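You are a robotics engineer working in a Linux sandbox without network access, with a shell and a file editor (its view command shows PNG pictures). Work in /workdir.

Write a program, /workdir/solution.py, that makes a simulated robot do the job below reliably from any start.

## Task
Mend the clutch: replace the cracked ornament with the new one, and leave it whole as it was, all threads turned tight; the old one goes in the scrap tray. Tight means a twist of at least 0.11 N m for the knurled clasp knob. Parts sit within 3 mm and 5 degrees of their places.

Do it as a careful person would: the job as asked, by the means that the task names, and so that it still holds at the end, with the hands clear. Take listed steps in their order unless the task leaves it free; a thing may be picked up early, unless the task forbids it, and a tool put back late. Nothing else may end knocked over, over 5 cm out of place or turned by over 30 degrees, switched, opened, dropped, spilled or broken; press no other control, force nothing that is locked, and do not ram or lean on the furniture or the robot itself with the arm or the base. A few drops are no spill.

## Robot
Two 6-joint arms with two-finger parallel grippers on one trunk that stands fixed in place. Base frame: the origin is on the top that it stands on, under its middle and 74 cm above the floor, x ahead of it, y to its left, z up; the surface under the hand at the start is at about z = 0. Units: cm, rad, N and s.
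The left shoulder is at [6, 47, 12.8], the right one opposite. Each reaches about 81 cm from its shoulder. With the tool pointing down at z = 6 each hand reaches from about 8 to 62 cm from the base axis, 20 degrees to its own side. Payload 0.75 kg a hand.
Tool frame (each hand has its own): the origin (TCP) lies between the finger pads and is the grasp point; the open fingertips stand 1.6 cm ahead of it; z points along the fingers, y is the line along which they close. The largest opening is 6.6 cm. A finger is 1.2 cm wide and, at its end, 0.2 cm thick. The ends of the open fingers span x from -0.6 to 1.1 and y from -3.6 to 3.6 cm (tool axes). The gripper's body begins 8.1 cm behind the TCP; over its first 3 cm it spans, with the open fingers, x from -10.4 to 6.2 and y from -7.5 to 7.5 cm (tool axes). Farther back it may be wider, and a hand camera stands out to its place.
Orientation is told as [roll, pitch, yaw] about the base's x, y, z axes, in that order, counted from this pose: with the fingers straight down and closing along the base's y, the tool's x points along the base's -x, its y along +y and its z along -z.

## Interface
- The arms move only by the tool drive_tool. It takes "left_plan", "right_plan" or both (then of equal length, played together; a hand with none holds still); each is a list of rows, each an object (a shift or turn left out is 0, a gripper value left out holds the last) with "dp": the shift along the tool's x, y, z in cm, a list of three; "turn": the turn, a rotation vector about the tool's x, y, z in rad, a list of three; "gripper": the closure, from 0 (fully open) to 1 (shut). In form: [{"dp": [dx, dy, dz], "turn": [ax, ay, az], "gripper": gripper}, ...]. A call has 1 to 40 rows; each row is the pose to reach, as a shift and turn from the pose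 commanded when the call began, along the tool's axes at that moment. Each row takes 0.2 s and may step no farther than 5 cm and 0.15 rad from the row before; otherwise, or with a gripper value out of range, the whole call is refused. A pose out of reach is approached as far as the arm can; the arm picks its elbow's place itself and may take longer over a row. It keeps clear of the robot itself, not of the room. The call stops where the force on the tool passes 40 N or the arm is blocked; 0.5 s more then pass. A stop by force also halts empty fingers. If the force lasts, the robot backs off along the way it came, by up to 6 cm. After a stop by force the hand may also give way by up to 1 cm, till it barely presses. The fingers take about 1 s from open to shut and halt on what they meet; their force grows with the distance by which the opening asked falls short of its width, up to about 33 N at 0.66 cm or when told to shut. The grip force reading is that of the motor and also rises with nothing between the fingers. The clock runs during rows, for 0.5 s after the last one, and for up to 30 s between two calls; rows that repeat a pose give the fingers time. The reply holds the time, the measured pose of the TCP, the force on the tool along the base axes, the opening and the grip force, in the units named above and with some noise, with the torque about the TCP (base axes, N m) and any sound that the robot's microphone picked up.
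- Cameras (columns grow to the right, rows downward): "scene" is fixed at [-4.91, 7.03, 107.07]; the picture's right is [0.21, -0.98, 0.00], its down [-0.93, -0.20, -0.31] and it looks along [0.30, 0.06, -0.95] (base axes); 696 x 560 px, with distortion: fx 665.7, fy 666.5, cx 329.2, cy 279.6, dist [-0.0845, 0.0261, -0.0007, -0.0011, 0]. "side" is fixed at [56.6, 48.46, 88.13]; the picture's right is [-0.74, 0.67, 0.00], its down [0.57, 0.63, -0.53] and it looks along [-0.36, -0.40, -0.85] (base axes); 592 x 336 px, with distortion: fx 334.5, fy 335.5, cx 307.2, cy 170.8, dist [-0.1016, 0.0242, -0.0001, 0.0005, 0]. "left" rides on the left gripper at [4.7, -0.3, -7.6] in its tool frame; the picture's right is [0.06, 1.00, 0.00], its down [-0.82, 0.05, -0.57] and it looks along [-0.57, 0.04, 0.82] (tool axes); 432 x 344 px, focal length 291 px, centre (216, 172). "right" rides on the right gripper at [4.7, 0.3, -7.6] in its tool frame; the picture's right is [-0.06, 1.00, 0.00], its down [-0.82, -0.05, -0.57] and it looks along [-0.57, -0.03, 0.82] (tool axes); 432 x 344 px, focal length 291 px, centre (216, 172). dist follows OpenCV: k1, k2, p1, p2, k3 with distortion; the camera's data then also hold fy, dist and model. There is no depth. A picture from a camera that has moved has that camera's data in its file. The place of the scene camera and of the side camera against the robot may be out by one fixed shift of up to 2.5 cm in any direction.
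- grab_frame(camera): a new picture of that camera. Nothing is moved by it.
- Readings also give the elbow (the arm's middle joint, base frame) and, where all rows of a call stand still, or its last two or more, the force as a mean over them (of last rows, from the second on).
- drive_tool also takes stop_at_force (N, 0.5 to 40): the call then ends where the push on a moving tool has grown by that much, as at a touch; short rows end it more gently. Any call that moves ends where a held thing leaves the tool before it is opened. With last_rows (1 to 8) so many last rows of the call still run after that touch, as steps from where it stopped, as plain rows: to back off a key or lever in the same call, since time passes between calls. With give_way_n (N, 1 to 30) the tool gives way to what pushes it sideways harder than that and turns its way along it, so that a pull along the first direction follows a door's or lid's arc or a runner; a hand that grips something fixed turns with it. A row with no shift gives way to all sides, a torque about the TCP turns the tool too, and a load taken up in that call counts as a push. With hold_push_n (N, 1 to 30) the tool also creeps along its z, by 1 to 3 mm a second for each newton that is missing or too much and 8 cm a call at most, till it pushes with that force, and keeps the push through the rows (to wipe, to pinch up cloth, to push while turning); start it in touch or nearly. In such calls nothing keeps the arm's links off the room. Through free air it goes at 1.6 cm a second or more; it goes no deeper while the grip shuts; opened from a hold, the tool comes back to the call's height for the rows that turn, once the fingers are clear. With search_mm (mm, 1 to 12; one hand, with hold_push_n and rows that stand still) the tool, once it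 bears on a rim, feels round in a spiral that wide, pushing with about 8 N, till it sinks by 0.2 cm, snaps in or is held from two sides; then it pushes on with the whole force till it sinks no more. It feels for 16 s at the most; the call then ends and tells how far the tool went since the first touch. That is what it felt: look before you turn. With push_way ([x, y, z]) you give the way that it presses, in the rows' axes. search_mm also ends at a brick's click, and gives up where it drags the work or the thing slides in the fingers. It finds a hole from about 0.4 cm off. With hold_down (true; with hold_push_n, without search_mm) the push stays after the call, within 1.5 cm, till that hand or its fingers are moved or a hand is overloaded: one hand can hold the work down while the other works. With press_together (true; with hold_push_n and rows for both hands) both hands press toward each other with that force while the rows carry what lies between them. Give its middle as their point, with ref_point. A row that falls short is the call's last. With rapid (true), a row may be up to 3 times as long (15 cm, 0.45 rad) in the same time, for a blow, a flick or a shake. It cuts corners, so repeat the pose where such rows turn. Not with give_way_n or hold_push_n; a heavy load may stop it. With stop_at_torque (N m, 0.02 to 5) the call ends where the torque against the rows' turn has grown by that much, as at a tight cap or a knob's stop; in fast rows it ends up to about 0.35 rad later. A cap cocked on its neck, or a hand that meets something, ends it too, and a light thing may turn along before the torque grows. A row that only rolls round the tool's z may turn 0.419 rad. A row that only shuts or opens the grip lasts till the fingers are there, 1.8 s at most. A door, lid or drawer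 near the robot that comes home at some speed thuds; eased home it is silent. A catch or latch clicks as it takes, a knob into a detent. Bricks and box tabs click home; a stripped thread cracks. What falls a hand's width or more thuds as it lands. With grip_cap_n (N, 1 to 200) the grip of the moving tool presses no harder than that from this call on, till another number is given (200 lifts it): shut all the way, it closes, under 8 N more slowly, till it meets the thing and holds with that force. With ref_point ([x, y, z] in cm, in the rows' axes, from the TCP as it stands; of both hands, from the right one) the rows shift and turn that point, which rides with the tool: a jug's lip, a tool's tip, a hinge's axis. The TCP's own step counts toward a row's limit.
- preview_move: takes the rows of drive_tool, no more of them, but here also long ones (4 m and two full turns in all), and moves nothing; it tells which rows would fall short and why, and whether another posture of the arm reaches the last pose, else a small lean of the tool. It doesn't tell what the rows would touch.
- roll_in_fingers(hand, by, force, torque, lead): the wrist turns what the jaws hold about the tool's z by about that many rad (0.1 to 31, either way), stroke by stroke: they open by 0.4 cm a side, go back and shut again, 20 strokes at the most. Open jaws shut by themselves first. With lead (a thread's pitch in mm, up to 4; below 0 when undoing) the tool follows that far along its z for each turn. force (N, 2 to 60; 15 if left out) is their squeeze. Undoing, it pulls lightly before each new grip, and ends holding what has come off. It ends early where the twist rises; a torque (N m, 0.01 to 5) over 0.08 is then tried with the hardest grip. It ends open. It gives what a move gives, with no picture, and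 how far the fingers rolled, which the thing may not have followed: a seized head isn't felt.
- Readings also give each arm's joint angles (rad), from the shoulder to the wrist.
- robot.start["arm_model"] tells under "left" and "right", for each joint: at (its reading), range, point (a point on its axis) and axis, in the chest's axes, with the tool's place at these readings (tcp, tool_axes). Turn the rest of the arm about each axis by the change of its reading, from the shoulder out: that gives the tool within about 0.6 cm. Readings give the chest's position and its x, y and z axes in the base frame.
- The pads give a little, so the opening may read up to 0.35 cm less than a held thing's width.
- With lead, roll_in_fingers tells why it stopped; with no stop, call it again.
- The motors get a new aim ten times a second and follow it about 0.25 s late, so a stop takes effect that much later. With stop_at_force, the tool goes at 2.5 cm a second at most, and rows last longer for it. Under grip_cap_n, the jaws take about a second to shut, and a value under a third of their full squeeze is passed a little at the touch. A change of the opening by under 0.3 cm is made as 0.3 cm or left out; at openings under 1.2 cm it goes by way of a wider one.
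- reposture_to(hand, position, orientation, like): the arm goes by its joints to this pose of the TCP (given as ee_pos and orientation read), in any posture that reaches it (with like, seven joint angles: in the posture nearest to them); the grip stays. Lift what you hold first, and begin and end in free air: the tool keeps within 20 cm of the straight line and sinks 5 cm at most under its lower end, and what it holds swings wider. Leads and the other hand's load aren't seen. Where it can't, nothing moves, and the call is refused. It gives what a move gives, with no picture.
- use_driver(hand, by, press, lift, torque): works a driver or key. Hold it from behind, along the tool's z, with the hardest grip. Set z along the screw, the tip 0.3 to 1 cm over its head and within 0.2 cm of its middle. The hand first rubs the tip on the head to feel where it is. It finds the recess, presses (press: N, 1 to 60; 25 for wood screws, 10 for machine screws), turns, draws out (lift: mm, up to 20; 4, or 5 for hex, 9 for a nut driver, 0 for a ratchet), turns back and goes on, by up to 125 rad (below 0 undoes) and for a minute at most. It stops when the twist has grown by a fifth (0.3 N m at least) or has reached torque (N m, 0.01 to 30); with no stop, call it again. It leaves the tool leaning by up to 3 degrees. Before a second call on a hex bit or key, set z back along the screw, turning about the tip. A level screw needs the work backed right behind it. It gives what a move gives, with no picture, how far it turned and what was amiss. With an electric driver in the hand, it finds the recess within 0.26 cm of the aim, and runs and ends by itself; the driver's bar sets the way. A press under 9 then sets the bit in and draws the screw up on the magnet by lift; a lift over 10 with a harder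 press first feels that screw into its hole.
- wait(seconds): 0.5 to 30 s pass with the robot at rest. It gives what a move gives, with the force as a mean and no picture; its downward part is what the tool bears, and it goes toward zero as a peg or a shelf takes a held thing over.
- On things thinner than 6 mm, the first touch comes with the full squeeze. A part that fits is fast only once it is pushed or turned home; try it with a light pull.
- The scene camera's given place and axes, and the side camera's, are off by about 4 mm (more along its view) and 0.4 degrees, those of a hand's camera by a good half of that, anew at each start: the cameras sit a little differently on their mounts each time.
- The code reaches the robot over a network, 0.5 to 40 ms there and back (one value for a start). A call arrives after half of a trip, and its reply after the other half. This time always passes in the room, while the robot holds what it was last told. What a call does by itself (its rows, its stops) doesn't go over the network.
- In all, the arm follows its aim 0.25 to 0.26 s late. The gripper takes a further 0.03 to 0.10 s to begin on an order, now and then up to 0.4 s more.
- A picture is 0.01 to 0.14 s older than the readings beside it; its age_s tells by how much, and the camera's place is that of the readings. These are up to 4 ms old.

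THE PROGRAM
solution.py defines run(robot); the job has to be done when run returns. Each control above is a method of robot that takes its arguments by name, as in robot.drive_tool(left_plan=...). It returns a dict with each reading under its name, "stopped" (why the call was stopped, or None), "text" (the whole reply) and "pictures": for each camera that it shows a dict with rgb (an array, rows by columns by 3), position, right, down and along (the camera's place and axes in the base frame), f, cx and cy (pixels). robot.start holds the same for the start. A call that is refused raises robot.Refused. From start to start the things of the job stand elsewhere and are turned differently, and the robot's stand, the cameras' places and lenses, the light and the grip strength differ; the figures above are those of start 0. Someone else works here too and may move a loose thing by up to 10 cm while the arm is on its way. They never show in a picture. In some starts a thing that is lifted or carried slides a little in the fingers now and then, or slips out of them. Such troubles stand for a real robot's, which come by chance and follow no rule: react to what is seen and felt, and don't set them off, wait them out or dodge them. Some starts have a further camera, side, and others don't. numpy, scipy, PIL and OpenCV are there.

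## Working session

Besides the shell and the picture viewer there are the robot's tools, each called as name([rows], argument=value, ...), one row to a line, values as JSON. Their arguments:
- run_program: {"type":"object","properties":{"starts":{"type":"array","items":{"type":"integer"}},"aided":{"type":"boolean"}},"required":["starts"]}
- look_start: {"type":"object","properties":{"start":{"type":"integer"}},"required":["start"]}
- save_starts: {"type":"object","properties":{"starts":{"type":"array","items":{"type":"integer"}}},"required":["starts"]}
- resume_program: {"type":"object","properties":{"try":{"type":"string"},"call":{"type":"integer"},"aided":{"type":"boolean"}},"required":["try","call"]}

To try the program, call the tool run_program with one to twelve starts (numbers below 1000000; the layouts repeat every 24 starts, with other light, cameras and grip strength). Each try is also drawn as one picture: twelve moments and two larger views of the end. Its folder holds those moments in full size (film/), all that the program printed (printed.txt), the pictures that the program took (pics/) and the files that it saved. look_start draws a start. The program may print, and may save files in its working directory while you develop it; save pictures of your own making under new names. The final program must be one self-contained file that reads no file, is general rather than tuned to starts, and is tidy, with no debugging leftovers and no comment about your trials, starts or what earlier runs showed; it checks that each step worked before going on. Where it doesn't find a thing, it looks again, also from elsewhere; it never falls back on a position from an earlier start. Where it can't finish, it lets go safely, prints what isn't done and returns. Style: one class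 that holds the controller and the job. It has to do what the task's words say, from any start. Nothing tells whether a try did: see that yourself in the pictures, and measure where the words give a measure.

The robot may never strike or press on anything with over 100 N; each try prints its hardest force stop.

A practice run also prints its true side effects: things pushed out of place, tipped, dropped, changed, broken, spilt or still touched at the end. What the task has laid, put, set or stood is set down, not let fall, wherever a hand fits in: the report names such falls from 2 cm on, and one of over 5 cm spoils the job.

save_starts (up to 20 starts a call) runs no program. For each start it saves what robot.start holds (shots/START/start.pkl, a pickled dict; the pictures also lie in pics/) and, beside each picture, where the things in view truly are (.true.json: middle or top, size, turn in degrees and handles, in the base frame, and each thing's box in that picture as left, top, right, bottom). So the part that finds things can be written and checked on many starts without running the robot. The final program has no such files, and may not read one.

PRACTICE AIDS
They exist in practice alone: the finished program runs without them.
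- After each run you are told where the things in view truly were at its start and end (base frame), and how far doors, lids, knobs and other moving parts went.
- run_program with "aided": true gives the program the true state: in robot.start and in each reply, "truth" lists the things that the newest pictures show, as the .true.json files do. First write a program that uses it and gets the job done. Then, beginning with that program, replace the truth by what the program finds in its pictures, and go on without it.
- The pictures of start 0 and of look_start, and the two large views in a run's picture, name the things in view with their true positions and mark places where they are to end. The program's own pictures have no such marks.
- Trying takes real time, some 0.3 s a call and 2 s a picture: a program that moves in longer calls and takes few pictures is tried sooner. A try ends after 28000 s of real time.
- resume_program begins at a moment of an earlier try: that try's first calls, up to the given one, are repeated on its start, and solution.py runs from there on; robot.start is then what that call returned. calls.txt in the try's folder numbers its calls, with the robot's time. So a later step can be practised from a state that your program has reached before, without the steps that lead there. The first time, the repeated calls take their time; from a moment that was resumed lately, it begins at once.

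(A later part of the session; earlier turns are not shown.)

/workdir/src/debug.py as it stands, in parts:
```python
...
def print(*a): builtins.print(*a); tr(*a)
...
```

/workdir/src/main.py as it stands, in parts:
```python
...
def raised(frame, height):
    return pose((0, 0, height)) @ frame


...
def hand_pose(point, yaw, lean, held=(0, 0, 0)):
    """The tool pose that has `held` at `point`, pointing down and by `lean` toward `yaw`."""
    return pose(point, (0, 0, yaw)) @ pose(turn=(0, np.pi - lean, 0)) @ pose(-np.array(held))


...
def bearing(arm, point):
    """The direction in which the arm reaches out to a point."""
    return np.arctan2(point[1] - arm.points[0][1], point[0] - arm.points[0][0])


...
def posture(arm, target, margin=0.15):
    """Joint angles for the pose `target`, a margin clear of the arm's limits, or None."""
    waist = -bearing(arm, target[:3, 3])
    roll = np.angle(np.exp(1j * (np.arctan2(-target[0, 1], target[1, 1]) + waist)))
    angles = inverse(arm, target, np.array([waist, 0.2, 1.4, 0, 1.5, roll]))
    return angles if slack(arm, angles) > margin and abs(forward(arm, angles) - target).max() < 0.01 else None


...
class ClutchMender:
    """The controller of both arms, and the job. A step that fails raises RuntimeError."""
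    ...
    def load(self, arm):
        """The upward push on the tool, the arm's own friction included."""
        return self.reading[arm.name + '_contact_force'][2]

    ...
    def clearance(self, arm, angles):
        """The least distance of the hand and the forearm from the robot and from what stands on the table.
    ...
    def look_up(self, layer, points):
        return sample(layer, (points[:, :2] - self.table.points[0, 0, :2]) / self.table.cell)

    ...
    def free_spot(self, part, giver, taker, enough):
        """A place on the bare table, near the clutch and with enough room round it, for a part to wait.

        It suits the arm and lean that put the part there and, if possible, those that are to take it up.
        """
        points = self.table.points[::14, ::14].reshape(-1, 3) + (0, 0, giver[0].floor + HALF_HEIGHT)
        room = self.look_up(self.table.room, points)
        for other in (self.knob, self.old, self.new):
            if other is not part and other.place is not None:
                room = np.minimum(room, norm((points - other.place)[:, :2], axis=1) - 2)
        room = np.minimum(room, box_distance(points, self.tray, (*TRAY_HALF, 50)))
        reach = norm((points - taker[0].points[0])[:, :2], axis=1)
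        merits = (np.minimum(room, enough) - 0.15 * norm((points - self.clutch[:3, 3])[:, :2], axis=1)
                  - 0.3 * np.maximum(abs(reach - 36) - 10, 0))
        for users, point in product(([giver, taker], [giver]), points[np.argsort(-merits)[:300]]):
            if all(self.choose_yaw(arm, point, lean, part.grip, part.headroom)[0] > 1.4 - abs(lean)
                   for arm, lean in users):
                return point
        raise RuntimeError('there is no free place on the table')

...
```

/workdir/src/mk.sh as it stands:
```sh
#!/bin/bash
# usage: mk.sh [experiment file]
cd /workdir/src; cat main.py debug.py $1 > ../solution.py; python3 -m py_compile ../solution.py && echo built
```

run_program(starts=[312,313,314,315,316,317,318,319,320,321,322,323])

```text
start 312: the program ran to its end; ended at 438 s after 351 calls; force stops 0; side effects: none; picture: runs/064_start312/film.png
truly, at the start (base frame, cm): ornament middle [36.8, -8.2, 1.0], turned -28.0 degrees; knurled clasp knob middle [19.0, 10.0, 15.1], turned -90.0 degrees; cracked ornament middle [19.0, 10.0, 13.1], turned -90.0 degrees; scrap tray top [30.2, 29.9, 0.4], turned -72.0 degrees; scrap tray middle [30.2, 29.9, 1.3], turned -72.0 degrees; box clutch middle [19.0, 10.0, 8.0], turned -90.0 degrees; leaflet middle [61.6, 14.7, 13.3], turned -95.0 degrees
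truly, at the end (base frame, cm): ornament middle [18.8, 10.1, 13.1], turned 29.0 degrees; knurled clasp knob middle [18.9, 10.1, 15.1], turned 98.0 degrees; cracked ornament middle [29.7, 29.7, 1.4], turned -107.0 degrees; scrap tray top [30.2, 29.9, 0.4], turned -72.0 degrees; scrap tray middle [30.2, 29.9, 1.3], turned -72.0 degrees; box clutch middle [18.9, 10.1, 8.0], turned -90.0 degrees; repair ticket middle [55.4, -23.0, 3.1], turned -90.0 degrees
The clutch is mended.

start 313: the program ran to its end; ended at 445 s after 374 calls; force stops 0; side effects: none; picture: runs/064_start313/film.png
truly, at the start (base frame, cm): ornament middle [25.2, -13.5, 1.0], turned -37.0 degrees; knurled clasp knob middle [14.0, 5.0, 15.1], turned -90.0 degrees; cracked ornament middle [14.0, 5.0, 13.1], turned -90.0 degrees; scrap tray top [22.6, 26.1, 0.4], turned -96.0 degrees; leaflet middle [47.4, 16.2, 13.3], turned -76.0 degrees; scrap tray middle [22.6, 26.1, 1.3], turned -96.0 degrees; box clutch middle [14.0, 5.0, 8.0], turned -90.0 degrees; repair ticket middle [50.4, -28.0, 3.1], turned -90.0 degrees
truly, at the end (base frame, cm): ornament middle [13.9, 4.9, 13.1], turned -91.0 degrees; knurled clasp knob middle [14.0, 5.0, 15.1], turned 95.0 degrees; cracked ornament middle [22.8, 26.2, 1.4], turned -148.0 degrees; scrap tray top [22.6, 26.1, 0.4], turned -96.0 degrees; scrap tray middle [22.6, 26.1, 1.3], turned -96.0 degrees; repair ticket middle [50.4, -28.0, 3.1], turned -90.0 degrees; leaflet middle [47.4, 16.2, 13.3], turned -76.0 degrees; ribbon reel middle [60.8, 50.0, 1.3], turned -40.0 degrees; thread spool middle [62.0, 61.0, 2.8], turned -90.0 degrees
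The clutch is mended.

start 314: the program ran to its end; ended at 448 s after 378 calls; force stops 0; side effects: none; picture: runs/064_start314/film.png
truly, at the start (base frame, cm): ornament middle [40.6, -8.0, 1.0], turned 121.0 degrees; knurled clasp knob middle [29.0, 0.0, 15.1], turned -90.0 degrees; cracked ornament middle [29.0, 0.0, 13.1], turned -90.0 degrees; scrap tray top [28.4, 34.4, 0.4], turned -128.0 degrees; box clutch middle [29.0, 0.0, 8.0], turned -90.0 degrees; scrap tray middle [28.4, 34.4, 1.3], turned -128.0 degrees; leaflet middle [60.1, -3.4, 13.3], turned -75.0 degrees
truly, at the end (base frame, cm): ornament middle [29.1, 0.1, 13.1], turned 58.0 degrees; knurled clasp knob middle [29.0, 0.1, 15.1], turned 69.0 degrees; cracked ornament middle [29.1, 33.8, 1.4], turned -125.0 degrees; scrap tray top [28.4, 34.4, 0.4], turned -128.0 degrees; scrap tray middle [28.4, 34.4, 1.3], turned -128.0 degrees
The clutch is mended.

start 315: the program ran to its end; ended at 439 s after 371 calls; force stops 0; side effects: none; picture: runs/064_start315/film.png
truly, at the start (base frame, cm): ornament middle [38.7, 0.4, 1.0], turned -6.0 degrees; knurled clasp knob middle [29.0, 5.0, 15.1], turned -90.0 degrees; cracked ornament middle [29.0, 5.0, 13.1], turned -90.0 degrees; scrap tray top [22.2, 28.2, 0.4], turned -68.0 degrees; scrap tray middle [22.2, 28.2, 1.3], turned -68.0 degrees; box clutch middle [29.0, 5.0, 8.0], turned -90.0 degrees; leaflet middle [61.2, 11.7, 13.3], turned -98.0 degrees
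truly, at the end (base frame, cm): ornament middle [29.0, 5.0, 13.1], turned 3.0 degrees; knurled clasp knob middle [29.0, 4.9, 15.1], turned 71.0 degrees; cracked ornament middle [22.4, 27.8, 1.4], turned -114.0 degrees; scrap tray top [22.2, 28.2, 0.4], turned -68.0 degrees; scrap tray middle [22.2, 28.2, 1.3], turned -68.0 degrees
The clutch is mended.

start 316: the program ran to its end; ended at 503 s after 397 calls; force stops 0; side effects: none; picture: runs/064_start316/film.png
truly, at the start (base frame, cm): ornament middle [43.3, -4.9, 1.0], turned -160.0 degrees; knurled clasp knob middle [24.0, 5.0, 15.1], turned -90.0 degrees; cracked ornament middle [24.0, 5.0, 13.1], turned -90.0 degrees; scrap tray top [34.9, 27.1, 0.4], turned -70.0 degrees; box clutch middle [24.0, 5.0, 8.0], turned -90.0 degrees; scrap tray middle [34.9, 27.1, 1.3], turned -70.0 degrees; leaflet middle [64.4, 10.1, 13.3], turned -95.0 degrees
truly, at the end (base frame, cm): ornament middle [24.0, 5.0, 13.1], turned 180.0 degrees; knurled clasp knob middle [24.0, 5.0, 15.1], turned 61.0 degrees; cracked ornament middle [35.0, 27.3, 1.4], turned -109.0 degrees; scrap tray top [34.9, 27.1, 0.4], turned -70.0 degrees; scrap tray middle [34.9, 27.1, 1.3], turned -70.0 degrees
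The clutch is mended.

start 317: the program ran to its end; ended at 593 s after 464 calls; force stops 0; side effects: none; picture: runs/064_start317/film.png
truly, at the start (base frame, cm): ornament middle [27.6, -13.5, 1.0], turned -17.0 degrees; knurled clasp knob middle [24.0, 5.0, 15.1], turned -90.0 degrees; cracked ornament middle [24.0, 5.0, 13.1], turned -90.0 degrees; scrap tray top [23.8, 33.3, 0.4], turned -110.0 degrees; box clutch middle [24.0, 5.0, 8.0], turned -90.0 degrees; scrap tray middle [23.8, 33.3, 1.3], turned -110.0 degrees; leaflet middle [63.5, 8.7, 13.3], turned -97.0 degrees
truly, at the end (base frame, cm): ornament middle [24.0, 5.0, 13.1], turned -61.0 degrees; knurled clasp knob middle [24.0, 5.0, 15.1], turned 62.0 degrees; cracked ornament middle [24.7, 32.9, 1.4], turned -137.0 degrees; scrap tray top [23.8, 33.3, 0.4], turned -110.0 degrees; scrap tray middle [23.8, 33.3, 1.3], turned -110.0 degrees; box clutch middle [24.0, 5.0, 8.0], turned -91.0 degrees
Could not take the knob off: the knob slipped out of the fingers.
Could not fit the new ornament: the new ornament is not where it was.
Could not screw the knob on tight: the knob slipped out of the fingers.
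The clutch is mended.

start 318: the program ran to its end; ended at 467 s after 382 calls; force stops 0; side effects: none; picture: runs/064_start318/film.png
truly, at the start (base frame, cm): ornament middle [16.6, -20.5, 1.0], turned 36.0 degrees; knurled clasp knob middle [24.0, 0.0, 15.1], turned -90.0 degrees; cracked ornament middle [24.0, 0.0, 13.1], turned -90.0 degrees; scrap tray top [17.6, 25.8, 0.4], turned -79.0 degrees; box clutch middle [24.0, 0.0, 8.0], turned -90.0 degrees; scrap tray middle [17.6, 25.8, 1.3], turned -79.0 degrees; leaflet middle [67.1, 0.7, 13.3], turned -93.0 degrees
truly, at the end (base frame, cm): ornament middle [24.0, 0.1, 13.1], turned -28.0 degrees; knurled clasp knob middle [24.0, 0.1, 15.1], turned -60.0 degrees; cracked ornament middle [18.4, 25.1, 1.4], turned -116.0 degrees; scrap tray top [17.6, 25.8, 0.4], turned -79.0 degrees; scrap tray middle [17.6, 25.8, 1.3], turned -79.0 degrees; repair ticket middle [60.4, -33.0, 3.1], turned -90.0 degrees
The clutch is mended.

start 319: the program ran to its end; ended at 457 s after 363 calls; force stops 0; side effects: none; picture: runs/064_start319/film.png
truly, at the start (base frame, cm): ornament middle [27.1, 11.7, 1.0], turned -75.0 degrees; knurled clasp knob middle [11.0, 10.0, 15.1], turned 90.0 degrees; cracked ornament middle [11.0, 10.0, 13.1], turned 90.0 degrees; scrap tray top [19.7, -13.3, 0.4], turned 90.0 degrees; box clutch middle [11.0, 10.0, 8.0], turned 90.0 degrees
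truly, at the end (base frame, cm): ornament middle [10.9, 10.0, 13.1], turned -2.0 degrees; knurled clasp knob middle [11.0, 10.0, 15.1], turned -56.0 degrees; cracked ornament middle [20.1, -13.7, 1.4], turned 7.0 degrees; scrap tray top [19.7, -13.3, 0.4], turned 90.0 degrees; scrap tray middle [19.7, -13.3, 1.3], turned 90.0 degrees; box clutch middle [11.0, 10.0, 8.0], turned 89.0 degrees
Could not screw the knob on tight: the left arm fell short.
The clutch is mended.

start 320: the program ran to its end; ended at 447 s after 370 calls; force stops 0; side effects: none; picture: runs/064_start320/film.png
truly, at the start (base frame, cm): ornament middle [20.5, -18.1, 1.0], turned 101.0 degrees; knurled clasp knob middle [29.0, -5.0, 15.1], turned -90.0 degrees; cracked ornament middle [29.0, -5.0, 13.1], turned -90.0 degrees; scrap tray top [40.9, 22.8, 0.4], turned -60.0 degrees; box clutch middle [29.0, -5.0, 8.0], turned -90.0 degrees; scrap tray middle [40.9, 22.8, 1.3], turned -60.0 degrees
truly, at the end (base frame, cm): ornament middle [29.1, -4.9, 13.1], turned 89.0 degrees; knurled clasp knob middle [29.0, -4.9, 15.1], turned -69.0 degrees; cracked ornament middle [41.0, 22.1, 1.4], turned -95.0 degrees; scrap tray top [40.9, 22.8, 0.4], turned -60.0 degrees; scrap tray middle [40.9, 22.8, 1.3], turned -60.0 degrees
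The clutch is mended.

start 321: the program ran to its end; ended at 554 s after 463 calls; force stops 0; side effects: none; picture: runs/064_start321/film.png
truly, at the start (base frame, cm): ornament middle [18.8, -4.8, 1.0], turned 50.0 degrees; knurled clasp knob middle [29.0, 0.0, 15.1], turned -90.0 degrees; cracked ornament middle [29.0, 0.0, 13.1], turned -90.0 degrees; scrap tray top [38.7, 32.8, 0.4], turned -83.0 degrees; box clutch middle [29.0, 0.0, 8.0], turned -90.0 degrees; scrap tray middle [38.7, 32.8, 1.3], turned -83.0 degrees; leaflet middle [68.6, 12.5, 13.3], turned -86.0 degrees
truly, at the end (base frame, cm): ornament middle [29.1, 0.1, 13.1], turned -122.0 degrees; knurled clasp knob middle [29.0, 0.1, 15.1], turned -8.0 degrees; cracked ornament middle [38.2, 32.6, 1.4], turned -134.0 degrees; scrap tray top [38.7, 32.8, 0.4], turned -83.0 degrees; scrap tray middle [38.7, 32.8, 1.3], turned -83.0 degrees
Could not take the knob off: the knob slipped out of the fingers.
Could not take the knob off: the knob slipped out of the fingers.
The clutch is mended.

start 322: the program ran to its end; ended at 493 s after 393 calls; force stops 0; side effects: none; picture: runs/064_start322/film.png
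truly, at the start (base frame, cm): ornament middle [43.3, 0.7, 1.0], turned -177.0 degrees; knurled clasp knob middle [29.0, 10.0, 15.1], turned -90.0 degrees; cracked ornament middle [29.0, 10.0, 13.1], turned -90.0 degrees; scrap tray top [24.4, 36.5, 0.4], turned -84.0 degrees; box clutch middle [29.0, 10.0, 8.0], turned -90.0 degrees; scrap tray middle [24.4, 36.5, 1.3], turned -84.0 degrees; leaflet middle [63.1, 21.6, 13.3], turned -79.0 degrees
truly, at the end (base frame, cm): ornament middle [29.0, 10.1, 13.1], turned -120.0 degrees; knurled clasp knob middle [29.0, 10.1, 15.1], turned 40.0 degrees; cracked ornament middle [24.3, 35.5, 1.4], turned -112.0 degrees; scrap tray top [24.4, 36.5, 0.4], turned -84.0 degrees; scrap tray middle [24.4, 36.5, 1.3], turned -84.0 degrees; box clutch middle [29.0, 10.1, 8.0], turned -91.0 degrees
Could not screw the knob on tight: the knob slipped out of the fingers.
The clutch is mended.

start 323: the program ran to its end; ended at 488 s after 391 calls; force stops 0; side effects: none; picture: runs/064_start323/film.png
truly, at the start (base frame, cm): ornament middle [30.8, -15.4, 1.0], turned -24.0 degrees; knurled clasp knob middle [29.0, 10.0, 15.1], turned -90.0 degrees; cracked ornament middle [29.0, 10.0, 13.1], turned -90.0 degrees; scrap tray top [24.2, 35.5, 0.4], turned -68.0 degrees; box clutch middle [29.0, 10.0, 8.0], turned -90.0 degrees; scrap tray middle [24.2, 35.5, 1.3], turned -68.0 degrees; leaflet middle [61.0, 12.1, 13.3], turned -92.0 degrees
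truly, at the end (base frame, cm): ornament middle [29.1, 10.0, 13.1], turned 29.0 degrees; knurled clasp knob middle [29.0, 10.0, 15.1], turned 57.0 degrees; cracked ornament middle [23.7, 34.5, 1.4], turned -101.0 degrees; scrap tray top [24.2, 35.5, 0.4], turned -68.0 degrees; scrap tray middle [24.2, 35.5, 1.3], turned -68.0 degrees; box clutch middle [29.0, 10.0, 8.0], turned -90.0 degrees
The clutch is mended.
```

```bash
cd /workdir; src/mk.sh
```

```text
built
```

run_program(starts=[305,319,301,307], aided=true)

```text
start 305: the program ran to its end; ended at 481 s after 339 calls; force stops 0; side effects: none; picture: runs/065_start305/film.png
truly, at the start (base frame, cm): ornament middle [21.2, 8.9, 1.0], turned 57.0 degrees; knurled clasp knob middle [11.0, 10.0, 15.1], turned 90.0 degrees; cracked ornament middle [11.0, 10.0, 13.1], turned 90.0 degrees; scrap tray top [1.6, -13.6, 0.4], turned 89.0 degrees; box clutch middle [11.0, 10.0, 8.0], turned 90.0 degrees
truly, at the end (base frame, cm): ornament middle [11.0, 10.1, 13.1], turned 60.0 degrees; knurled clasp knob middle [-13.0, 7.1, 1.2], turned -166.0 degrees; cracked ornament middle [2.0, -12.3, 1.4], turned 118.0 degrees; scrap tray top [1.6, -13.6, 0.4], turned 89.0 degrees; box clutch middle [11.0, 10.1, 8.0], turned 90.0 degrees
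      !! 83 drive_tool stopped in row 10 (left hand): the held thing left the tool; the commanded pose is now the measured one [('heard', 'thud')]
Could not take the knob off: the knob slipped out of the fingers.
Could not screw the knob on tight: no arm can take the knob there.
Could not screw the knob on tight: no arm can take the knob there.
Could not screw the knob on tight: no arm can take the knob there.
Could not screw the knob on tight: no arm can take the knob there.
Could not screw the knob on tight: no arm can take the knob there.
Could not screw the knob on tight: no arm can take the knob there.
Could not screw the knob on tight: no arm can take the knob there.
Could not screw the knob on tight: no arm can take the knob there.
Could not screw the knob on tight: no arm can take the knob there.
Could not screw the knob on tight: no arm can take the knob there.
Not done: screw the knob on tight.
real 451 cpu 88 sim 480.6

start 319: the program ran to its end; ended at 487 s after 387 calls; force stops 0; side effects: none; picture: runs/065_start319/film.png
truly, at the start (base frame, cm): ornament middle [27.1, 11.7, 1.0], turned -75.0 degrees; knurled clasp knob middle [11.0, 10.0, 15.1], turned 90.0 degrees; cracked ornament middle [11.0, 10.0, 13.1], turned 90.0 degrees; scrap tray top [19.7, -13.3, 0.4], turned 90.0 degrees; box clutch middle [11.0, 10.0, 8.0], turned 90.0 degrees
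truly, at the end (base frame, cm): ornament middle [11.0, 10.0, 13.1], turned -1.0 degrees; knurled clasp knob middle [11.0, 10.0, 15.1], turned -71.0 degrees; cracked ornament middle [19.7, -13.7, 1.4], turned 9.0 degrees; scrap tray top [19.7, -13.3, 0.4], turned 90.0 degrees; scrap tray middle [19.7, -13.3, 1.3], turned 90.0 degrees; box clutch middle [11.0, 10.0, 8.0], turned 89.0 degrees
      !! 249 drive_tool None [('left hand out of reach, approached as far as the arm can', "row 1 (row 1: the arm would meet the robot's body; short by 2.3 cm and 0.0 rad)")]
Could not screw the knob on tight: the left arm fell short.
      [366-380 t477] tighten(left,1.00) -> 0.27
The clutch is mended.
real 449 cpu 27 sim 486.9

start 301: the program ran to its end; ended at 457 s after 374 calls; force stops 0; side effects: none; picture: runs/065_start301/film.png
truly, at the start (base frame, cm): ornament middle [6.4, -16.5, 1.0], turned -71.0 degrees; knurled clasp knob middle [24.0, -10.0, 15.1], turned -90.0 degrees; cracked ornament middle [24.0, -10.0, 13.1], turned -90.0 degrees; scrap tray top [39.6, 17.4, 0.4], turned -72.0 degrees; box clutch middle [24.0, -10.0, 8.0], turned -90.0 degrees; scrap tray middle [39.6, 17.4, 1.3], turned -72.0 degrees; thread spool middle [72.0, 46.0, 2.8], turned -90.0 degrees; ribbon reel middle [70.8, 35.0, 1.3], turned -40.0 degrees; leaflet middle [62.3, -1.1, 13.3], turned -92.0 degrees
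truly, at the end (base frame, cm): ornament middle [24.0, -9.9, 13.1], turned -151.0 degrees; knurled clasp knob middle [24.0, -9.9, 15.1], turned -83.0 degrees; cracked ornament middle [40.1, 17.0, 1.4], turned -77.0 degrees; scrap tray top [39.5, 18.4, 0.4], turned -71.0 degrees; scrap tray middle [39.5, 18.4, 1.3], turned -71.0 degrees; box clutch middle [24.0, -9.9, 8.0], turned -91.0 degrees; repair ticket middle [60.4, -43.0, 3.1], turned -90.0 degrees
      [352-367 t447] tighten(right,1.00) -> 0.25
The clutch is mended.
real 427 cpu 27 sim 457.3

start 307: the program ran to its end; ended at 551 s after 455 calls; force stops 0; side effects: none; picture: runs/065_start307/film.png
truly, at the start (base frame, cm): ornament middle [18.3, -28.3, 1.0], turned -76.0 degrees; knurled clasp knob middle [29.0, 0.0, 15.1], turned -90.0 degrees; cracked ornament middle [29.0, 0.0, 13.1], turned -90.0 degrees; scrap tray top [36.8, 31.1, 0.4], turned -102.0 degrees; box clutch middle [29.0, 0.0, 8.0], turned -90.0 degrees; leaflet middle [58.2, 6.6, 13.3], turned -81.0 degrees; scrap tray middle [36.8, 31.1, 1.3], turned -102.0 degrees
truly, at the end (base frame, cm): ornament middle [29.1, 0.1, 13.1], turned -138.0 degrees; knurled clasp knob middle [29.0, 0.1, 15.1], turned 137.0 degrees; cracked ornament middle [37.7, 29.7, 1.4], turned -123.0 degrees; scrap tray top [36.8, 31.1, 0.4], turned -102.0 degrees; scrap tray middle [36.8, 31.1, 1.3], turned -102.0 degrees
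      [433-447 t539] tighten(right,1.00) -> 0.24
The clutch is mended.
real 498 cpu 32 sim 550.6
```

```bash
cd /workdir; grep -n "" runs/065_start305/trace.txt | sed -n '70,100p' | cut -c1-220; grep -n "plan(knob\|find(knob\|spot(" runs/065_start305/trace.txt | head -20 | cut -c1-220; python3 - <<'EOF'
import pickle, numpy as np
log=[e for e in pickle.load(open(f'/workdir/runs/065_start305/log.pkl','rb')) if e[0]!='state']
for i in range(78,92):
    n,k,r=log[i]
    T={t['name']:t for t in r.get('truth',[]) if 'centre' in t}
    f=lambda nm: (T[nm]['centre'],T[nm]['tilt'],T[nm]['yaw']) if nm in T else None
    print(i,n,r.get('time'),len(k.get('left_plan',[])),r.get('left_ee_pos'),r.get('left_opening'),f('knurled clasp knob'))
EOF
```

```text
70:    [71-71 t110] stroke(left,1.52) -> True rel [-0.22 -0.01  3.5 ] tilt 0.5 TRUE [0.1 0.  3.5] tilt 0 yaw -72.0 cl [10.9, 10.1, 8.0] 0 undone 41.0 tw -0.12 open 2.32 F [-0.8, 1.2, 0.6] M [0.07, 0.05, -0.12]
71:      [72-76 t114] slide(left,[ 0.04 -0.04  0.86],T[11.98 10.32 12.75]z[ 0.1 -0.2],4.10,0.15) -> True rel [ 0.07 -0.1   4.06] tilt 0.4 TRUE [ 0.4 -0.1  4. ] tilt 0 yaw -71.0 cl [10.9, 10.1, 8.0] 0
72:      [78-77 t114] watch_held(left,..) -> True hits 40 share 0.80 held T[-0.14 -0.01  0.85]z[-0.1 -0.1] rel [ 0.25 -0.06  4.07] tilt 0.3 TRUE [ 0.4 -0.1  4. ] tilt 0 yaw -71.0 cl [10.9, 10.1, 8.0] 0
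73:      [78-77 t114] watch_clutch(left,..,True) -> True hits 92 share 0.73 clutch T[11.9  10.36 12.76]z[-0.1 -0.1] sd [0.16 0.43 0.27] rel [ 0.33 -0.09  4.06] tilt 0.4 TRUE [ 0.4 -0.1  4. ] tilt 0 yaw -71.0 cl [10.9, 10
74:      [78-80 t116] slide(left,[ 0.04 -0.04  0.86],T[11.98 10.32 12.75]z[ 0.1 -0.2],4.60,0.15) -> True rel [0.23 0.02 4.6 ] tilt 1.0 TRUE [0.3 0.  4.6] tilt 1 yaw -71.0 cl [10.9, 10.1, 8.0] 0
75:      [82-81 t116] watch_held(left,..) -> True hits 39 share 0.78 held T[-0.14 -0.01  0.86]z[-0.1 -0.2] rel [0.24 0.03 4.59] tilt 1.0 TRUE [0.3 0.  4.6] tilt 1 yaw -71.0 cl [10.9, 10.1, 8.0] 0
76:      [82-81 t116] watch_clutch(left,..,True) -> True hits 97 share 0.72 clutch T[11.88 10.4  12.75]z[-0.1 -0.2] sd [0.16 0.43 0.27] rel [ 0.26 -0.02  4.59] tilt 0.9 TRUE [0.3 0.  4.6] tilt 1 yaw -71.0 cl [10.9, 10.1,
77:    [72-81 t116] lift_off(left) -> True
78:      [82-81 t116] free_spot(knob,[left,0.00],[left,0],7) -> [-1.2  15.08  1.6 ]
79:          [82-81 t116] plan(knob,[[-1.2  15.08  1.6 ]],[left],[0.00]) -> {arm=left lean=0.00 yaws=[-1.49]}
80:        [82-81 t116] grip_pose(left,knob,[-1.2  15.08  1.6 ],0.00,[-0.14 -0.01  0.86]) -> T[-1.21 15.22  2.46]z[ 0.  -0.1]
81:      !! 83 drive_tool stopped in row 10 (left hand): the held thing left the tool; the commanded pose is now the measured one [('heard', 'thud')]
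82:        [82-84 t123] travel(left,T[-1.21 15.22  5.96]z[ 0.  -0.1]) -> RAISED
83:      [82-84 t123] hover(left,[-1.2  15.08  1.6 ],0.00) -> RAISED
84:    [82-84 t123] set_aside(left) -> RAISED
85:  [15-84 t123] take_knob_off(False) -> RAISED
86:Could not take the knob off: the knob slipped out of the fingers.
87:      [86-86 t128] travel(left,T[28.   45.12 28.  ]z[ 0. -0.]) -> None
88:    [86-86 t128] park(left) -> None
89:    [88-87 t129] park(right) -> None
90:  [85-87 t129] let_go() -> None
91:      [88-87 t129] park(right) -> None
92:    [88-87 t129] use(left) -> None
93:        [88-88 t133] travel(left,T[11.04 13.42 21.31]z[ 0. -0.]) -> None
94:      [88-88 t133] face(left,[11.88 10.39 15.75],15,0) -> None
95:      [90-89 t133] watch_clutch(left,..,True) -> True hits 104 share 0.97 clutch T[11.98 10.4  12.79]z[ 1.1 -0.4] sd [0.17 0.43 0.27]
96:        [90-90 t136] travel(left,T[ 9.13 11.6  21.35]z[ 0. -0.]) -> None
97:      [90-90 t136] face(left,[12.04 10.38 15.79],15,0.80) -> None
98:      [92-91 t136] watch_clutch(left,..,True) -> True hits 116 share 0.81 clutch T[11.93 10.49 12.75]z[0.4 0.1] sd [0.16 0.43 0.26]
99:    [88-91 t136] height_on_stud(left,knob) -> None hits 116 share 0.81
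100:        [92-92 t140] travel(left,T[28.   45.12 28.  ]z[ 0. -0.]) -> None
26:        [16-15 t18] plan(knob,[[12.   10.42 15.7 ]],[left],[0]) -> {arm=left lean=0 yaws=[0.09]}
78:      [82-81 t116] free_spot(knob,[left,0.00],[left,0],7) -> [-1.2  15.08  1.6 ]
79:          [82-81 t116] plan(knob,[[-1.2  15.08  1.6 ]],[left],[0.00]) -> {arm=left lean=0.00 yaws=[-1.49]}
104:    [92-94 t140] find(knob) -> None
161:        [169-175 t231] spot(left,new ornament) -> True hits 3 share 0.15 rest [22.12  9.17  1.74] axis [0. 0. 1.] TRUE [21.2, 8.9, 1.0] tilt 0
203:      [226-225 t275] plan(knob,[[-12.02   7.55   1.  ],[11.89 10.4  15.61]],[left],[0]) -> None
204:      [226-225 t275] plan(knob,[[-12.02   7.55   1.  ]],[left,right]) -> None
205:      [226-225 t275] plan(knob,[[-12.02   7.55   1.  ],[11.89 10.4  15.61]],[left],[0]) -> None
206:      [226-225 t275] plan(knob,[[-12.02   7.55   1.  ]],[left,right]) -> None
207:      [226-225 t275] plan(knob,[[-12.02   7.55   1.  ],[11.89 10.4  15.61]],[left],[0]) -> None
208:      [226-225 t275] plan(knob,[[-12.02   7.55   1.  ]],[left,right]) -> None
209:      [226-225 t275] plan(knob,[[-12.02   7.55   1.  ],[11.89 10.4  15.61]],[left],[0]) -> None
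210:      [226-225 t275] plan(knob,[[-12.02   7.55   1.  ]],[left,right]) -> None
231:    [234-236 t297] find(knob) -> None
232:      [237-236 t297] plan(knob,[[-12.03   7.54   1.  ],[11.93 10.48 15.68]],[left],[0]) -> None
233:      [237-236 t297] plan(knob,[[-12.03   7.54   1.  ]],[left,right]) -> None
234:      [237-236 t297] plan(knob,[[-12.03   7.54   1.  ],[11.93 10.48 15.68]],[left],[0]) -> None
235:      [237-236 t297] plan(knob,[[-12.03   7.54   1.  ]],[left,right]) -> None
236:      [237-236 t297] plan(knob,[[-12.03   7.54   1.  ],[11.93 10.48 15.68]],[left],[0]) -> None
237:      [237-236 t297] plan(knob,[[-12.03   7.54   1.  ]],[left,right]) -> None
78 drive_tool 115.0 1 [11.49, 10.91, 17.44] 2.32 ([11.2, 10.1, 16.2], 1, -71.0)
79 drive_tool 115.7 1 [11.49, 10.91, 17.67] 2.32 ([11.2, 10.1, 16.4], 1, -71.0)
80 drive_tool 116.4 1 [11.46, 10.91, 17.92] 2.32 ([11.2, 10.1, 16.7], 1, -71.0)
81 grab_frame None 0 None None ([11.2, 10.1, 16.7], 1, -71.0)
82 drive_tool 117.8 1 [11.48, 10.81, 20.59] 2.32 ([11.2, 10.0, 19.3], 1, -71.0)
83 drive_tool 120.6 14 [2.69, 14.15, 21.2] 0.0 ([-13.0, 7.1, 1.2], 90, -166.0)
84 wait 122.6 0 [2.69, 14.15, 21.2] 0.0 ([-13.0, 7.1, 1.2], 90, -166.0)
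85 drive_tool 124.1 1 [2.63, 14.22, 21.22] 6.6 ([-13.0, 7.1, 1.2], 90, -166.0)
86 drive_tool 128.5 18 [27.04, 44.96, 27.1] 6.6 ([-13.0, 7.1, 1.2], 90, -166.0)
87 drive_tool 129.2 0 [27.05, 44.96, 27.11] 6.6 ([-13.0, 7.1, 1.2], 90, -166.0)
88 drive_tool 132.8 14 [10.3, 13.67, 21.47] 6.6 ([-13.0, 7.1, 1.2], 90, -166.0)
89 grab_frame None 0 None None ([-13.0, 7.1, 1.2], 90, -166.0)
90 drive_tool 135.7 9 [8.54, 12.07, 21.11] 6.6 ([-13.0, 7.1, 1.2], 90, -166.0)
91 grab_frame None 0 None None ([-13.0, 7.1, 1.2], 90, -166.0)
```

View /workdir/runs/065_start305/film.png

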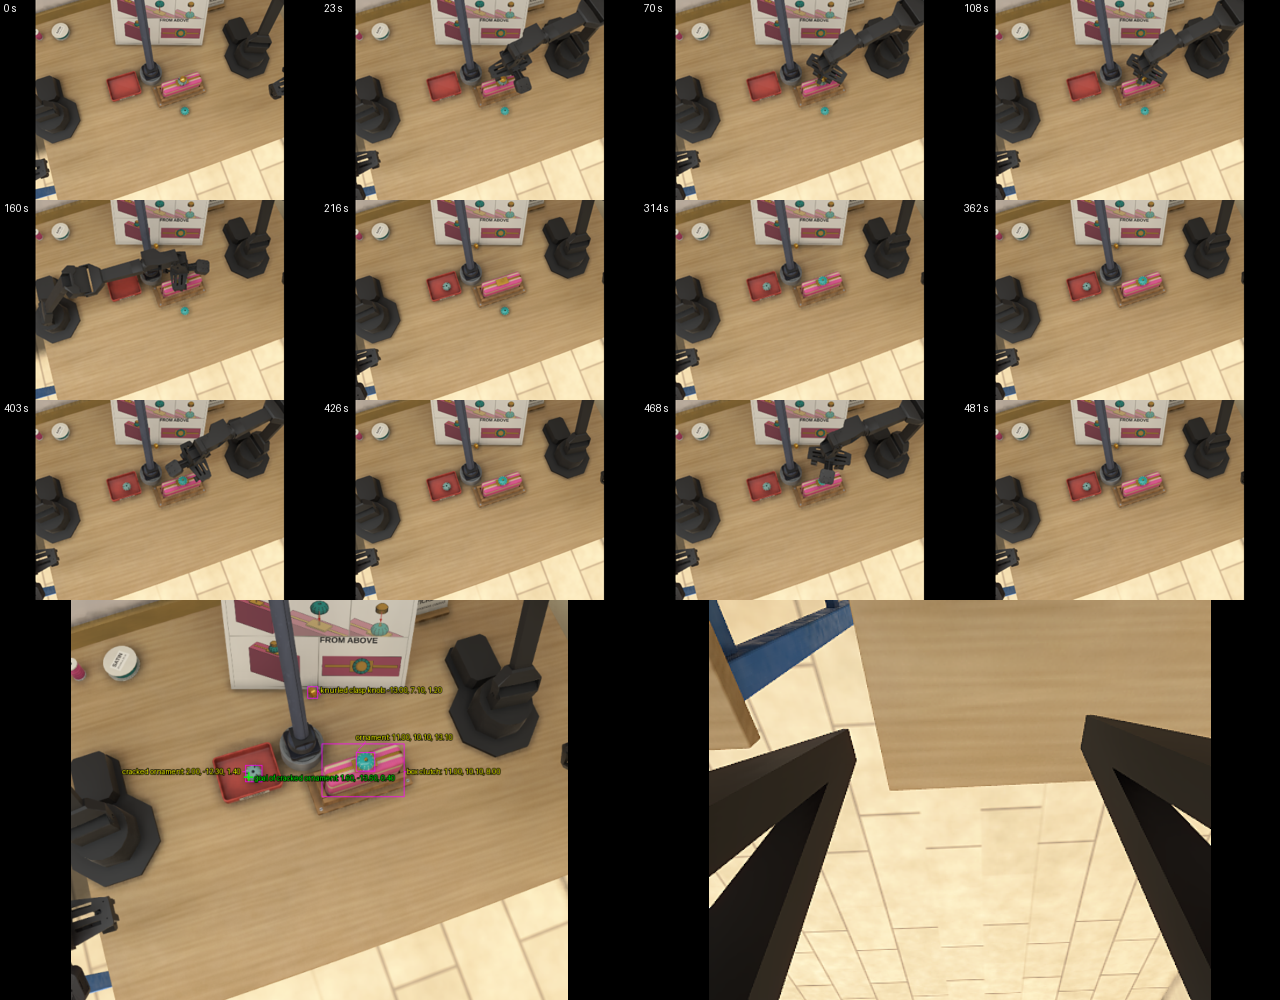

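```bash
cd /workdir; sed -n 80,100p src/debug.py | cut -c1-260; cat > dev/y2.py <<'EOF'
import sys,pickle,numpy as np
sys.path.insert(0,'/workdir/src')
import importlib; M=importlib.import_module(sys.argv[2] if len(sys.argv)>2 else 'main')
from types import SimpleNamespace
np.set_printoptions(precision=2,suppress=True,linewidth=200)
run=sys.argv[1]
job=M.ClutchMender.__new__(M.ClutchMender); vars(job).update(pickle.load(open(f'/workdir/runs/{run}/job.pkl','rb')))
print(vars(job).keys()); k=job.knob; print(k.place, job.skew)
p=k.place
for dx in np.arange(-4,4.1,1): print(dx, job.look_up(job.table.from_paper,np.array([[p[0]+dx,p[1],0]])))
job.leeway=1.5
for arm in job.arms:
    arm.shunned=[]
    ahead=M.bearing(arm,p)
    for lean in M.LEANS:
        row=[]
        for yaw in ahead+np.arange(-2.4,2.5,0.3):
            f=M.hand_pose(p,yaw,lean,k.grip); a=M.posture(arm,f); h=M.posture(arm,M.raised(f,k.headroom))
            row.append('  x  ' if a is None or h is None else f'{job.clearance(arm,a):5.1f}')
        print(arm.name,lean,' '.join(row))
EOF
python3 dev/y2.py 065_start305
```

```text
        (experiment if 'experiment' in globals() else ClutchMender.mend)(job)
    except Exception: tr(traceback.format_exc()); builtins.print("CRASH", traceback.format_exc()[-400:])
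    print('real', round(time.time() - t), 'cpu', round(time.process_time()), 'sim', spy.t)
    pickle.dump(SNAPS, open('snaps.pkl', 'wb')); pickle.dump(spy.log, open('log.pkl', 'wb'))
    if job: pickle.dump({k: v for k, v in vars(job).items() if k != 'robot'}, open('job.pkl', 'wb'))
dict_keys(['reading', 'arms', 'cameras', 'gains', 'skew', 'clutch', 'tray', 'table', 'turner', 'old', 'new', 'knob', 'undone', 'leeway', 'hand_points'])
[-12.02   7.53   1.  ] [2.9  0.08 0.  ]
-4.0 [-1.68]
-3.0 [-1.7]
-2.0 [-0.74]
-1.0 [0.32]
0.0 [1.26]
1.0 [2.22]
2.0 [3.17]
3.0 [4.13]
4.0 [5.08]
left 0  -1.8  -1.9  -2.7  -2.7  -2.6  -1.6  -2.0  -2.4  -2.5  -2.6  -1.5  -0.8  -1.1  -0.6  -0.9  -1.1  -1.9
left 0.15  -1.7  -2.0  -2.5  -2.5  -2.5  -1.0  -1.9  -2.3  -2.3  -2.5  -2.5  -1.8  -2.6  -2.2  -2.2  -1.9  -2.1
left 0.3  -0.4  -1.1  -1.3  -0.9  -1.3  -0.7  -1.7  -2.0  -2.6  -2.7  -2.5  -2.3  -2.3  -2.5  -2.4  -2.1  -2.6
left 0.45  -1.1  -1.6  -1.6  -1.8  -0.9  -1.4  -1.4   x     x     x    -2.7  -2.7  -3.1  -3.8  -3.7  -2.7  -2.6
left 0.6  -2.8  -2.7  -3.6  -3.9  -1.7  -2.6  -1.2   x     x     x    -2.7  -4.1  -5.1  -5.6  -5.5  -3.8  -2.8
left -0.3  -2.6  -2.0  -2.5  -2.7  -2.7  -2.4  -2.6  -2.7  -2.6  -2.2  -0.7  -1.0  -4.7  -4.6  -3.3  -0.0  -1.3
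left -0.5  -2.7  -3.5  -4.6  -5.0  -3.8  -2.6  -2.7  -2.7  -2.5  -1.7  -1.7  -1.0  -4.9  -5.2  -3.3  -1.4  -1.3
right 0  -0.6  -0.9  -1.1  -1.9  -2.3  -2.7  -2.4  -2.6  -1.9  -1.9  -2.6  -2.7  -2.6  -1.7  -2.0  -2.4  -2.5
right 0.15   x     x    -2.0  -2.1  -2.6  -2.5  -2.5  -1.8  -1.8  -2.0  -2.5  -2.5  -2.5  -1.0  -1.9   x     x  
right 0.3   x     x     x    -2.6  -2.7  -2.4  -2.6  -1.4  -0.4  -1.1  -1.3  -1.0  -1.7  -1.8   x     x     x  
right 0.45   x     x     x    -2.7  -2.7  -2.5  -2.5  -1.0  -1.0  -1.6  -1.6  -3.3  -4.1  -4.2   x     x     x  
right 0.6   x     x     x    -2.8  -2.7  -2.6  -2.1  -1.1   x    -2.8  -3.6  -4.7  -5.1  -5.4   x     x     x  
right -0.3  -4.6  -3.4  -1.9  -2.0   x     x     x     x     x     x     x     x     x    -2.4  -2.6  -2.7  -2.5
right -0.5  -5.1  -4.6  -4.9   x     x     x     x     x     x     x     x     x     x     x    -2.7  -2.7  -2.5/workdir/dev/y2.py:7: DeprecationWarning: Pickle, copy, and deepcopy support will be removed from itertools in Python 3.14.
  job=M.ClutchMender.__new__(M.ClutchMender); vars(job).update(pickle.load(open(f'/workdir/runs/{run}/job.pkl','rb')))
```

```bash
cd /workdir; cat dev/f2.py | head -60; for r in runs/05[4-8]_* runs/06[15]_*; do [ -f $r/trace.txt ] && echo "$(basename $r) L$(( ${r##*start} % 24 )) $(grep -m1 'free_spot(knob' $r/trace.txt | sed 's/.*free_spot//' | cut -c1-80)"; done | sort -k2,2V | awk '!s[$2]++'
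```

```text
"""dry run of the plans and looks of earlier tries with the current planner"""
import sys,pickle,glob,re,warnings,time; warnings.simplefilter('ignore')
sys.path.insert(0,'/workdir/src')
from main import *
from multiprocessing import Pool
np.set_printoptions(precision=1,suppress=True,linewidth=170)
def work(d):
    L=[e for e in pickle.load(open(d+'/log.pkl','rb')) if e[0]!='state']
    job=ClutchMender(SimpleNamespace(start=L[0][2])); old=pickle.load(open(d+'/job.pkl','rb'))
    job.clutch,job.tray,job.table=old['clutch'],old['tray'],old['table']
    if job.table.from_paper.min()>=0: job.table.from_paper=job.table.from_paper-depth(job.table,np.uint8(job.table.from_paper==0))
    new=np.array(next(t['centre'] for e in L for t in e[2].get('truth',[]) if t['name']=='ornament'))
    Q={a.name:job.angles(a) for a in job.arms}; job.angles=lambda a:Q[a.name]; worst=dict(elbow=0,gap=9)
    def move(a,goal,step=3):
        for q in line(a,Q[a.name],goal,2):
            worst['elbow']=max(worst['elbow'],abs(chain(a,q)[2][2][1])); g=job.clearance(a,q)
            if g<worst['gap']: worst.update(gap=round(g,1),at=cur[0])
        Q[a.name]=goal
    job.move=move; bad=[]; cur=['']; info=[]
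    def attempt(name,f):
        cur[0]=name
        try: return f()
        except (RuntimeError,AttributeError) as e: bad.append(f'{name}: {e}')
    arm=job.nearest(job.clutch[:3,3]); c=job.clutch[:3,3]; tray=job.tray[:3,3]+(0,0,1)
    for turn,dist in ((0,24),(1,19),(-1,19)): attempt('cal',lambda:job.face(arm,c,dist,turn))
    attempt('knob',lambda:job.travel(arm,job.grip_pose(arm,job.knob,c+(0,0,3),0)))
    attempt('free',lambda:job.travel(arm,raised(job.grip_pose(arm,job.knob,job.free_spot(job.knob,(arm,0),(arm,0),7),0),3)))
    attempt('park',lambda:job.park(arm))
    p=job.plan(job.old,[c+(0,0,1),tray],job.arms); info.append(p and (p.arm.name,p.lean)); p=p or job.plan(job.old,[tray],job.arms)
    attempt('old',lambda:job.travel(p.arm,job.grip_pose(p.arm,job.old,c+(0,0,1),p.lean)))
    attempt('tray',lambda:job.travel(p.arm,raised(job.grip_pose(p.arm,job.old,tray,p.lean),3.5)))
    attempt('traylook',lambda:job.face(p.arm,tray,22)); attempt('park',lambda:job.park(p.arm))
    job.new.place=new; p=job.plan(job.new,[new,c+(0,0,1)],job.arms); info.append(p and (p.arm.name,p.lean)); p=p or job.plan(job.new,[new],job.arms)
    attempt('spot',lambda:job.face(p.arm,new,20)); attempt('spot2',lambda:job.face(p.arm,new,14,0,True))
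    attempt('new',lambda:job.travel(p.arm,raised(job.grip_pose(p.arm,job.new,new,p.lean),3)))
    attempt('stud',lambda:job.travel(p.arm,raised(job.grip_pose(p.arm,job.new,c+(0,0,1),p.lean),5))); attempt('park',lambda:job.park(p.arm))
    if len(sys.argv)>1:
        for pt in product((8,22,38),(-27,-9,9,27),[1]): attempt(f'look{pt[:2]}',lambda:job.face(job.nearest(np.array(pt)),np.array(pt),30))
    return f"{int(re.findall(r'(\d+)$',d)[0])%24:2} tray {tray[:2]} new {new[:2]} {info} elbow {worst['elbow']:.1f} gap {worst['gap']} {worst.get('at')} {bad}"
if __name__=='__main__':
    ds={int(re.findall(r'(\d+)$',d)[0])%24:d for d in sorted(glob.glob('/workdir/runs/02[5-9]_*')+glob.glob('/workdir/runs/031_*')) if glob.glob(d+'/job.pkl')}
    with Pool(2) as p:
        for r in p.imap(work,[ds[k] for k in sorted(ds)]): print(r,flush=True)
057_start192 L0 (knob,[left,0.02],[left,0],7) -> [30.59  9.92  1.4 ]
057_start193 L1 (knob,[left,0.01],[left,0],7) -> [26.16  6.59  1.32]
058_start170 L2 (knob,[left,-0.02],[left,0],7) -> [16.39  3.36  1.13]
058_start123 L3 (knob,[left,0.02],[left,0],7) -> [19.39  4.87  1.32]
057_start196 L4 (knob,[left,0.02],[left,0],7) -> [12.32  5.73  1.  ]
061_start221 L5 (knob,[left,0.01],[left,0],7) -> [14.29  4.89  1.01]
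058_start174 L6 (knob,[right,-0.01],[right,0],7) -> [13.6  -1.89  1.24]
065_start319 L7 (knob,[left,0.01],[left,0],7) -> [-0.78 15.29  1.26]
058_start202 L10 (knob,[left,0.01],[left,0],7) -> [17.93  9.12  1.01]
057_start179 L11 (knob,[left,0.01],[left,0],7) -> [15.93  8.89  1.22]
057_start180 L12 (knob,[right,-0.00],[left,0],7) -> [19.42  4.59  1.5 ]
058_start205 L13 (knob,[right,0.01],[right,0],7) -> [ 14.28 -11.93   1.27]
061_start206 L14 (knob,[left,0.02],[left,0],7) -> [16.49  7.4   1.12]
057_start183 L15 (knob,[left,0.01],[left,0],7) -> [22.09  9.57  1.54]
057_start185 L17 (knob,[left,0.01],[left,0],7) -> [-1.02 14.08  1.3 ]
058_start90 L18 (knob,[left,-0.01],[left,0],7) -> [13.49  2.99  1.24]
065_start307 L19 (knob,[right,-0.01],[right,0],7) -> [19.48 -3.53  1.44]
056_start191 L23 
```

```bash
cd /workdir; cat > /tmp/ed.py <<'EOF'
s = open('/workdir/src/main.py').read()
def rep(a, b):
    global s
    assert s.count(a) == 1, (s.count(a), a)
    s = s.replace(a, b)
rep('''        """A place on the bare table, near the clutch and with enough room round it, for a part to wait.
''', '''        """A place on the bare table ahead, near the clutch and with enough room round it, for a part to wait.
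''')
rep('''                  - 0.3 * np.maximum(abs(reach - 36) - 10, 0))
''', '''                  - 0.3 * np.maximum(abs(reach - 36) - 10, 0) - 0.3 * np.maximum(12 - points[:, 0], 0))
''')
open('/workdir/src/main.py', 'w').write(s)
EOF
python3 /tmp/ed.py; cat > dev/y3.py <<'EOF'
import sys,pickle,glob,re,warnings; warnings.simplefilter('ignore')
sys.path.insert(0,'/workdir/src')
import main, main_v21, numpy as np
from types import SimpleNamespace
np.set_printoptions(precision=1,suppress=True)
for d in ['065_start305','065_start319','057_start183','057_start185','057_start196','057_start193','058_start205','058_start174']:
    out=[]
    for M in (main_v21,main):
        job=M.ClutchMender.__new__(M.ClutchMender); vars(job).update(pickle.load(open(f'/workdir/runs/{d}/job.pkl','rb')))
        job.leeway=0
        for p in (job.knob,job.old,job.new): p.place=None
        for a in job.arms: a.shunned=[]
        a=job.turner
        out.append((job.free_spot(job.knob,(a,0),(a,0),7), job.free_spot(job.knob,(a,0.6),(a,0),12), job.free_spot(job.knob,(a,-0.7),(a,0),12)))
    print(d,job.clutch[:2,3],*out[0],'|',*out[1])
EOF
python3 dev/y3.py; python3 dev/f2.py | cut -c1-200
```

```text
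065_start305 [12.1 10.1] [-1.2 15.1  1.9] [28.2 23.5  1.9] [28.2 23.5  1.9] | [24.  19.3  1.9] [28.2 23.5  1.9] [28.2 23.5  1.9]
065_start319 [11.4  9.9] [-0.8 15.3  1.3] [24.4 25.8  1.3] [24.4 25.8  1.3] | [22.3 19.5  1.3] [24.4 25.8  1.3] [24.4 25.8  1.3]
057_start183 [10.9 10.4] [22.1  9.6  1.5] [26.3  9.6  1.5] [26.3  9.6  1.5] | [22.1  9.6  1.5] [26.3  9.6  1.5] [26.3  9.6  1.5]
057_start185 [12.3  9.9] [-1.  14.1  1.3] [28.4 22.5  1.3] [28.4 22.5  1.3] | [24.2 18.3  1.3] [28.4 22.5  1.3] [28.4 22.5  1.3]
057_start196 [24.1  4.6] [14.4  7.8  1. ] [ 8.1 14.1  1. ] [ 8.1 14.1  1. ] | [14.4  7.8  1. ] [10.2 20.4  1. ] [10.2 20.4  1. ]
057_start193 [13.2  4.6] [26.2  6.6  1.3] [-3.2 17.1  1.3] [-3.2 17.1  1.3] | [26.2  6.6  1.3] [28.3  6.6  1.3] [28.3  6.6  1.3]
058_start205 [ 24.5 -10.7] [14.3 -9.8  1.3] [ 41.6 -26.6   1.3] [ 41.6 -26.6   1.3] | [14.3 -9.8  1.3] [ 41.6 -26.6   1.3] [ 41.6 -26.6   1.3]
058_start174 [25.1 -0.5] [13.6 -1.9  1.2] [ 40.9 -16.6   1.2] [ 40.9 -16.6   1.2] | [13.6 -1.9  1.2] [ 40.9 -16.6   1.2] [ 40.9 -16.6   1.2]
 0 tray [29.6 29.1] new [36.8 -8.2] [('left', 0), ('left', 0.3)] elbow 52.0 gap 1.3 old []
 1 tray [21.4 25.6] new [ 25.2 -13.5] [('left', 0), ('right', 0)] elbow 55.2 gap 1.3 old []
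 2 tray [29.4 32.7] new [40.6 -8. ] [('left', 0.15), ('right', 0)] elbow 51.9 gap 1.2 old []
 3 tray [22.9 28.3] new [38.7  0.3] [('left', 0), ('left', 0)] elbow 55.5 gap 1.3 old []
 4 tray [34.8 26.7] new [43.3 -4.9] [('left', 0), ('right', 0.3)] elbow 51.6 gap 1.3 old []
 5 tray [24.3 33.1] new [ 27.6 -13.5] [('left', 0), ('right', 0.3)] elbow 55.4 gap 1.3 old []
 6 tray [18.9 25.2] new [ 16.6 -20.5] [('left', 0), ('right', 0)] elbow 54.9 gap 1.3 old []
 7 tray [ 19.6 -12.8] new [27.1 11.7] [('left', -0.3), ('left', 0)] elbow 52.6 gap 1.1 old []
 8 tray [40.3 22.5] new [ 20.5 -18.1] [('left', 0.3), ('right', 0)] elbow 52.5 gap 1.1 old []
 9 tray [39.1 32.7] new [18.8 -4.8] [('left', 0), ('left', 0)] elbow 50.6 gap 1.3 old []
10 tray [24.7 35.6] new [43.3  0.7] [('left', 0), ('left', 0.15)] elbow 54.9 gap 1.3 old []
11 tray [22.8 34.2] new [ 30.8 -15.4] [('left', 0), ('left', 0.6)] elbow 55.0 gap 1.3 old []
12 tray [21.8 21.4] new [ 15.7 -19. ] [('left', 0), ('right', 0)] elbow 54.7 gap 1.3 old []
13 tray [40.1 16.6] new [  6.4 -16.5] [('left', 0.45), ('right', 0)] elbow 55.1 gap 1.0 old []
14 tray [23.4 34.4] new [17.5 -3. ] [('left', 0), ('right', 0)] elbow 54.7 gap 1.3 old []
15 tray [ 17.9 -19. ] new [24.2 23.3] [('left', 0.6), ('left', 0)] elbow 52.8 gap 0.9 old []
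16 tray [21.7 23.1] new [ 33.  -17.1] [('left', 0.15), ('right', 0)] elbow 53.9 gap 1.2 old []
17 tray [  2.7 -13.1] new [21.2  8.9] [('right', 0.3), ('left', 0)] elbow 55.0 gap 1.1 old []
18 tray [40.5 17. ] new [ 33.5 -11.4] [('left', 0), ('right', 0)] elbow 51.5 gap 1.3 old []
19 tray [37.  30.4] new [ 18.3 -28.3] [('left', 0.15), ('right', 0)] elbow 53.3 gap 1.2 old []
20 tray [41.5 32.1] new [ 27.2 -21.2] [('left', 0), ('right', 0.3)] elbow 50.3 gap 1.3 old []
21 tray [38.1 21.1] new [ 22.1 -19.7] [('left', 0), ('right', 0)] elbow 50.7 gap 1.3 old []
22 tray [31.8 27. ] new [35.2 -7.8] [('left', 0.3), ('right', 0)] elbow 52.1 gap 1.1 old []
23 tray [30.5 29.6] new [40.5 -1.1] [('left', 0), ('right', 0)] elbow 50.8 gap 1.3 old []
```

```bash
cd /workdir; awk 'length > 120' src/main.py; cp src/main.py solution.py; cp src/main.py src/main_v22.py; python3 -m py_compile solution.py && echo ok
```

```text
ok
```

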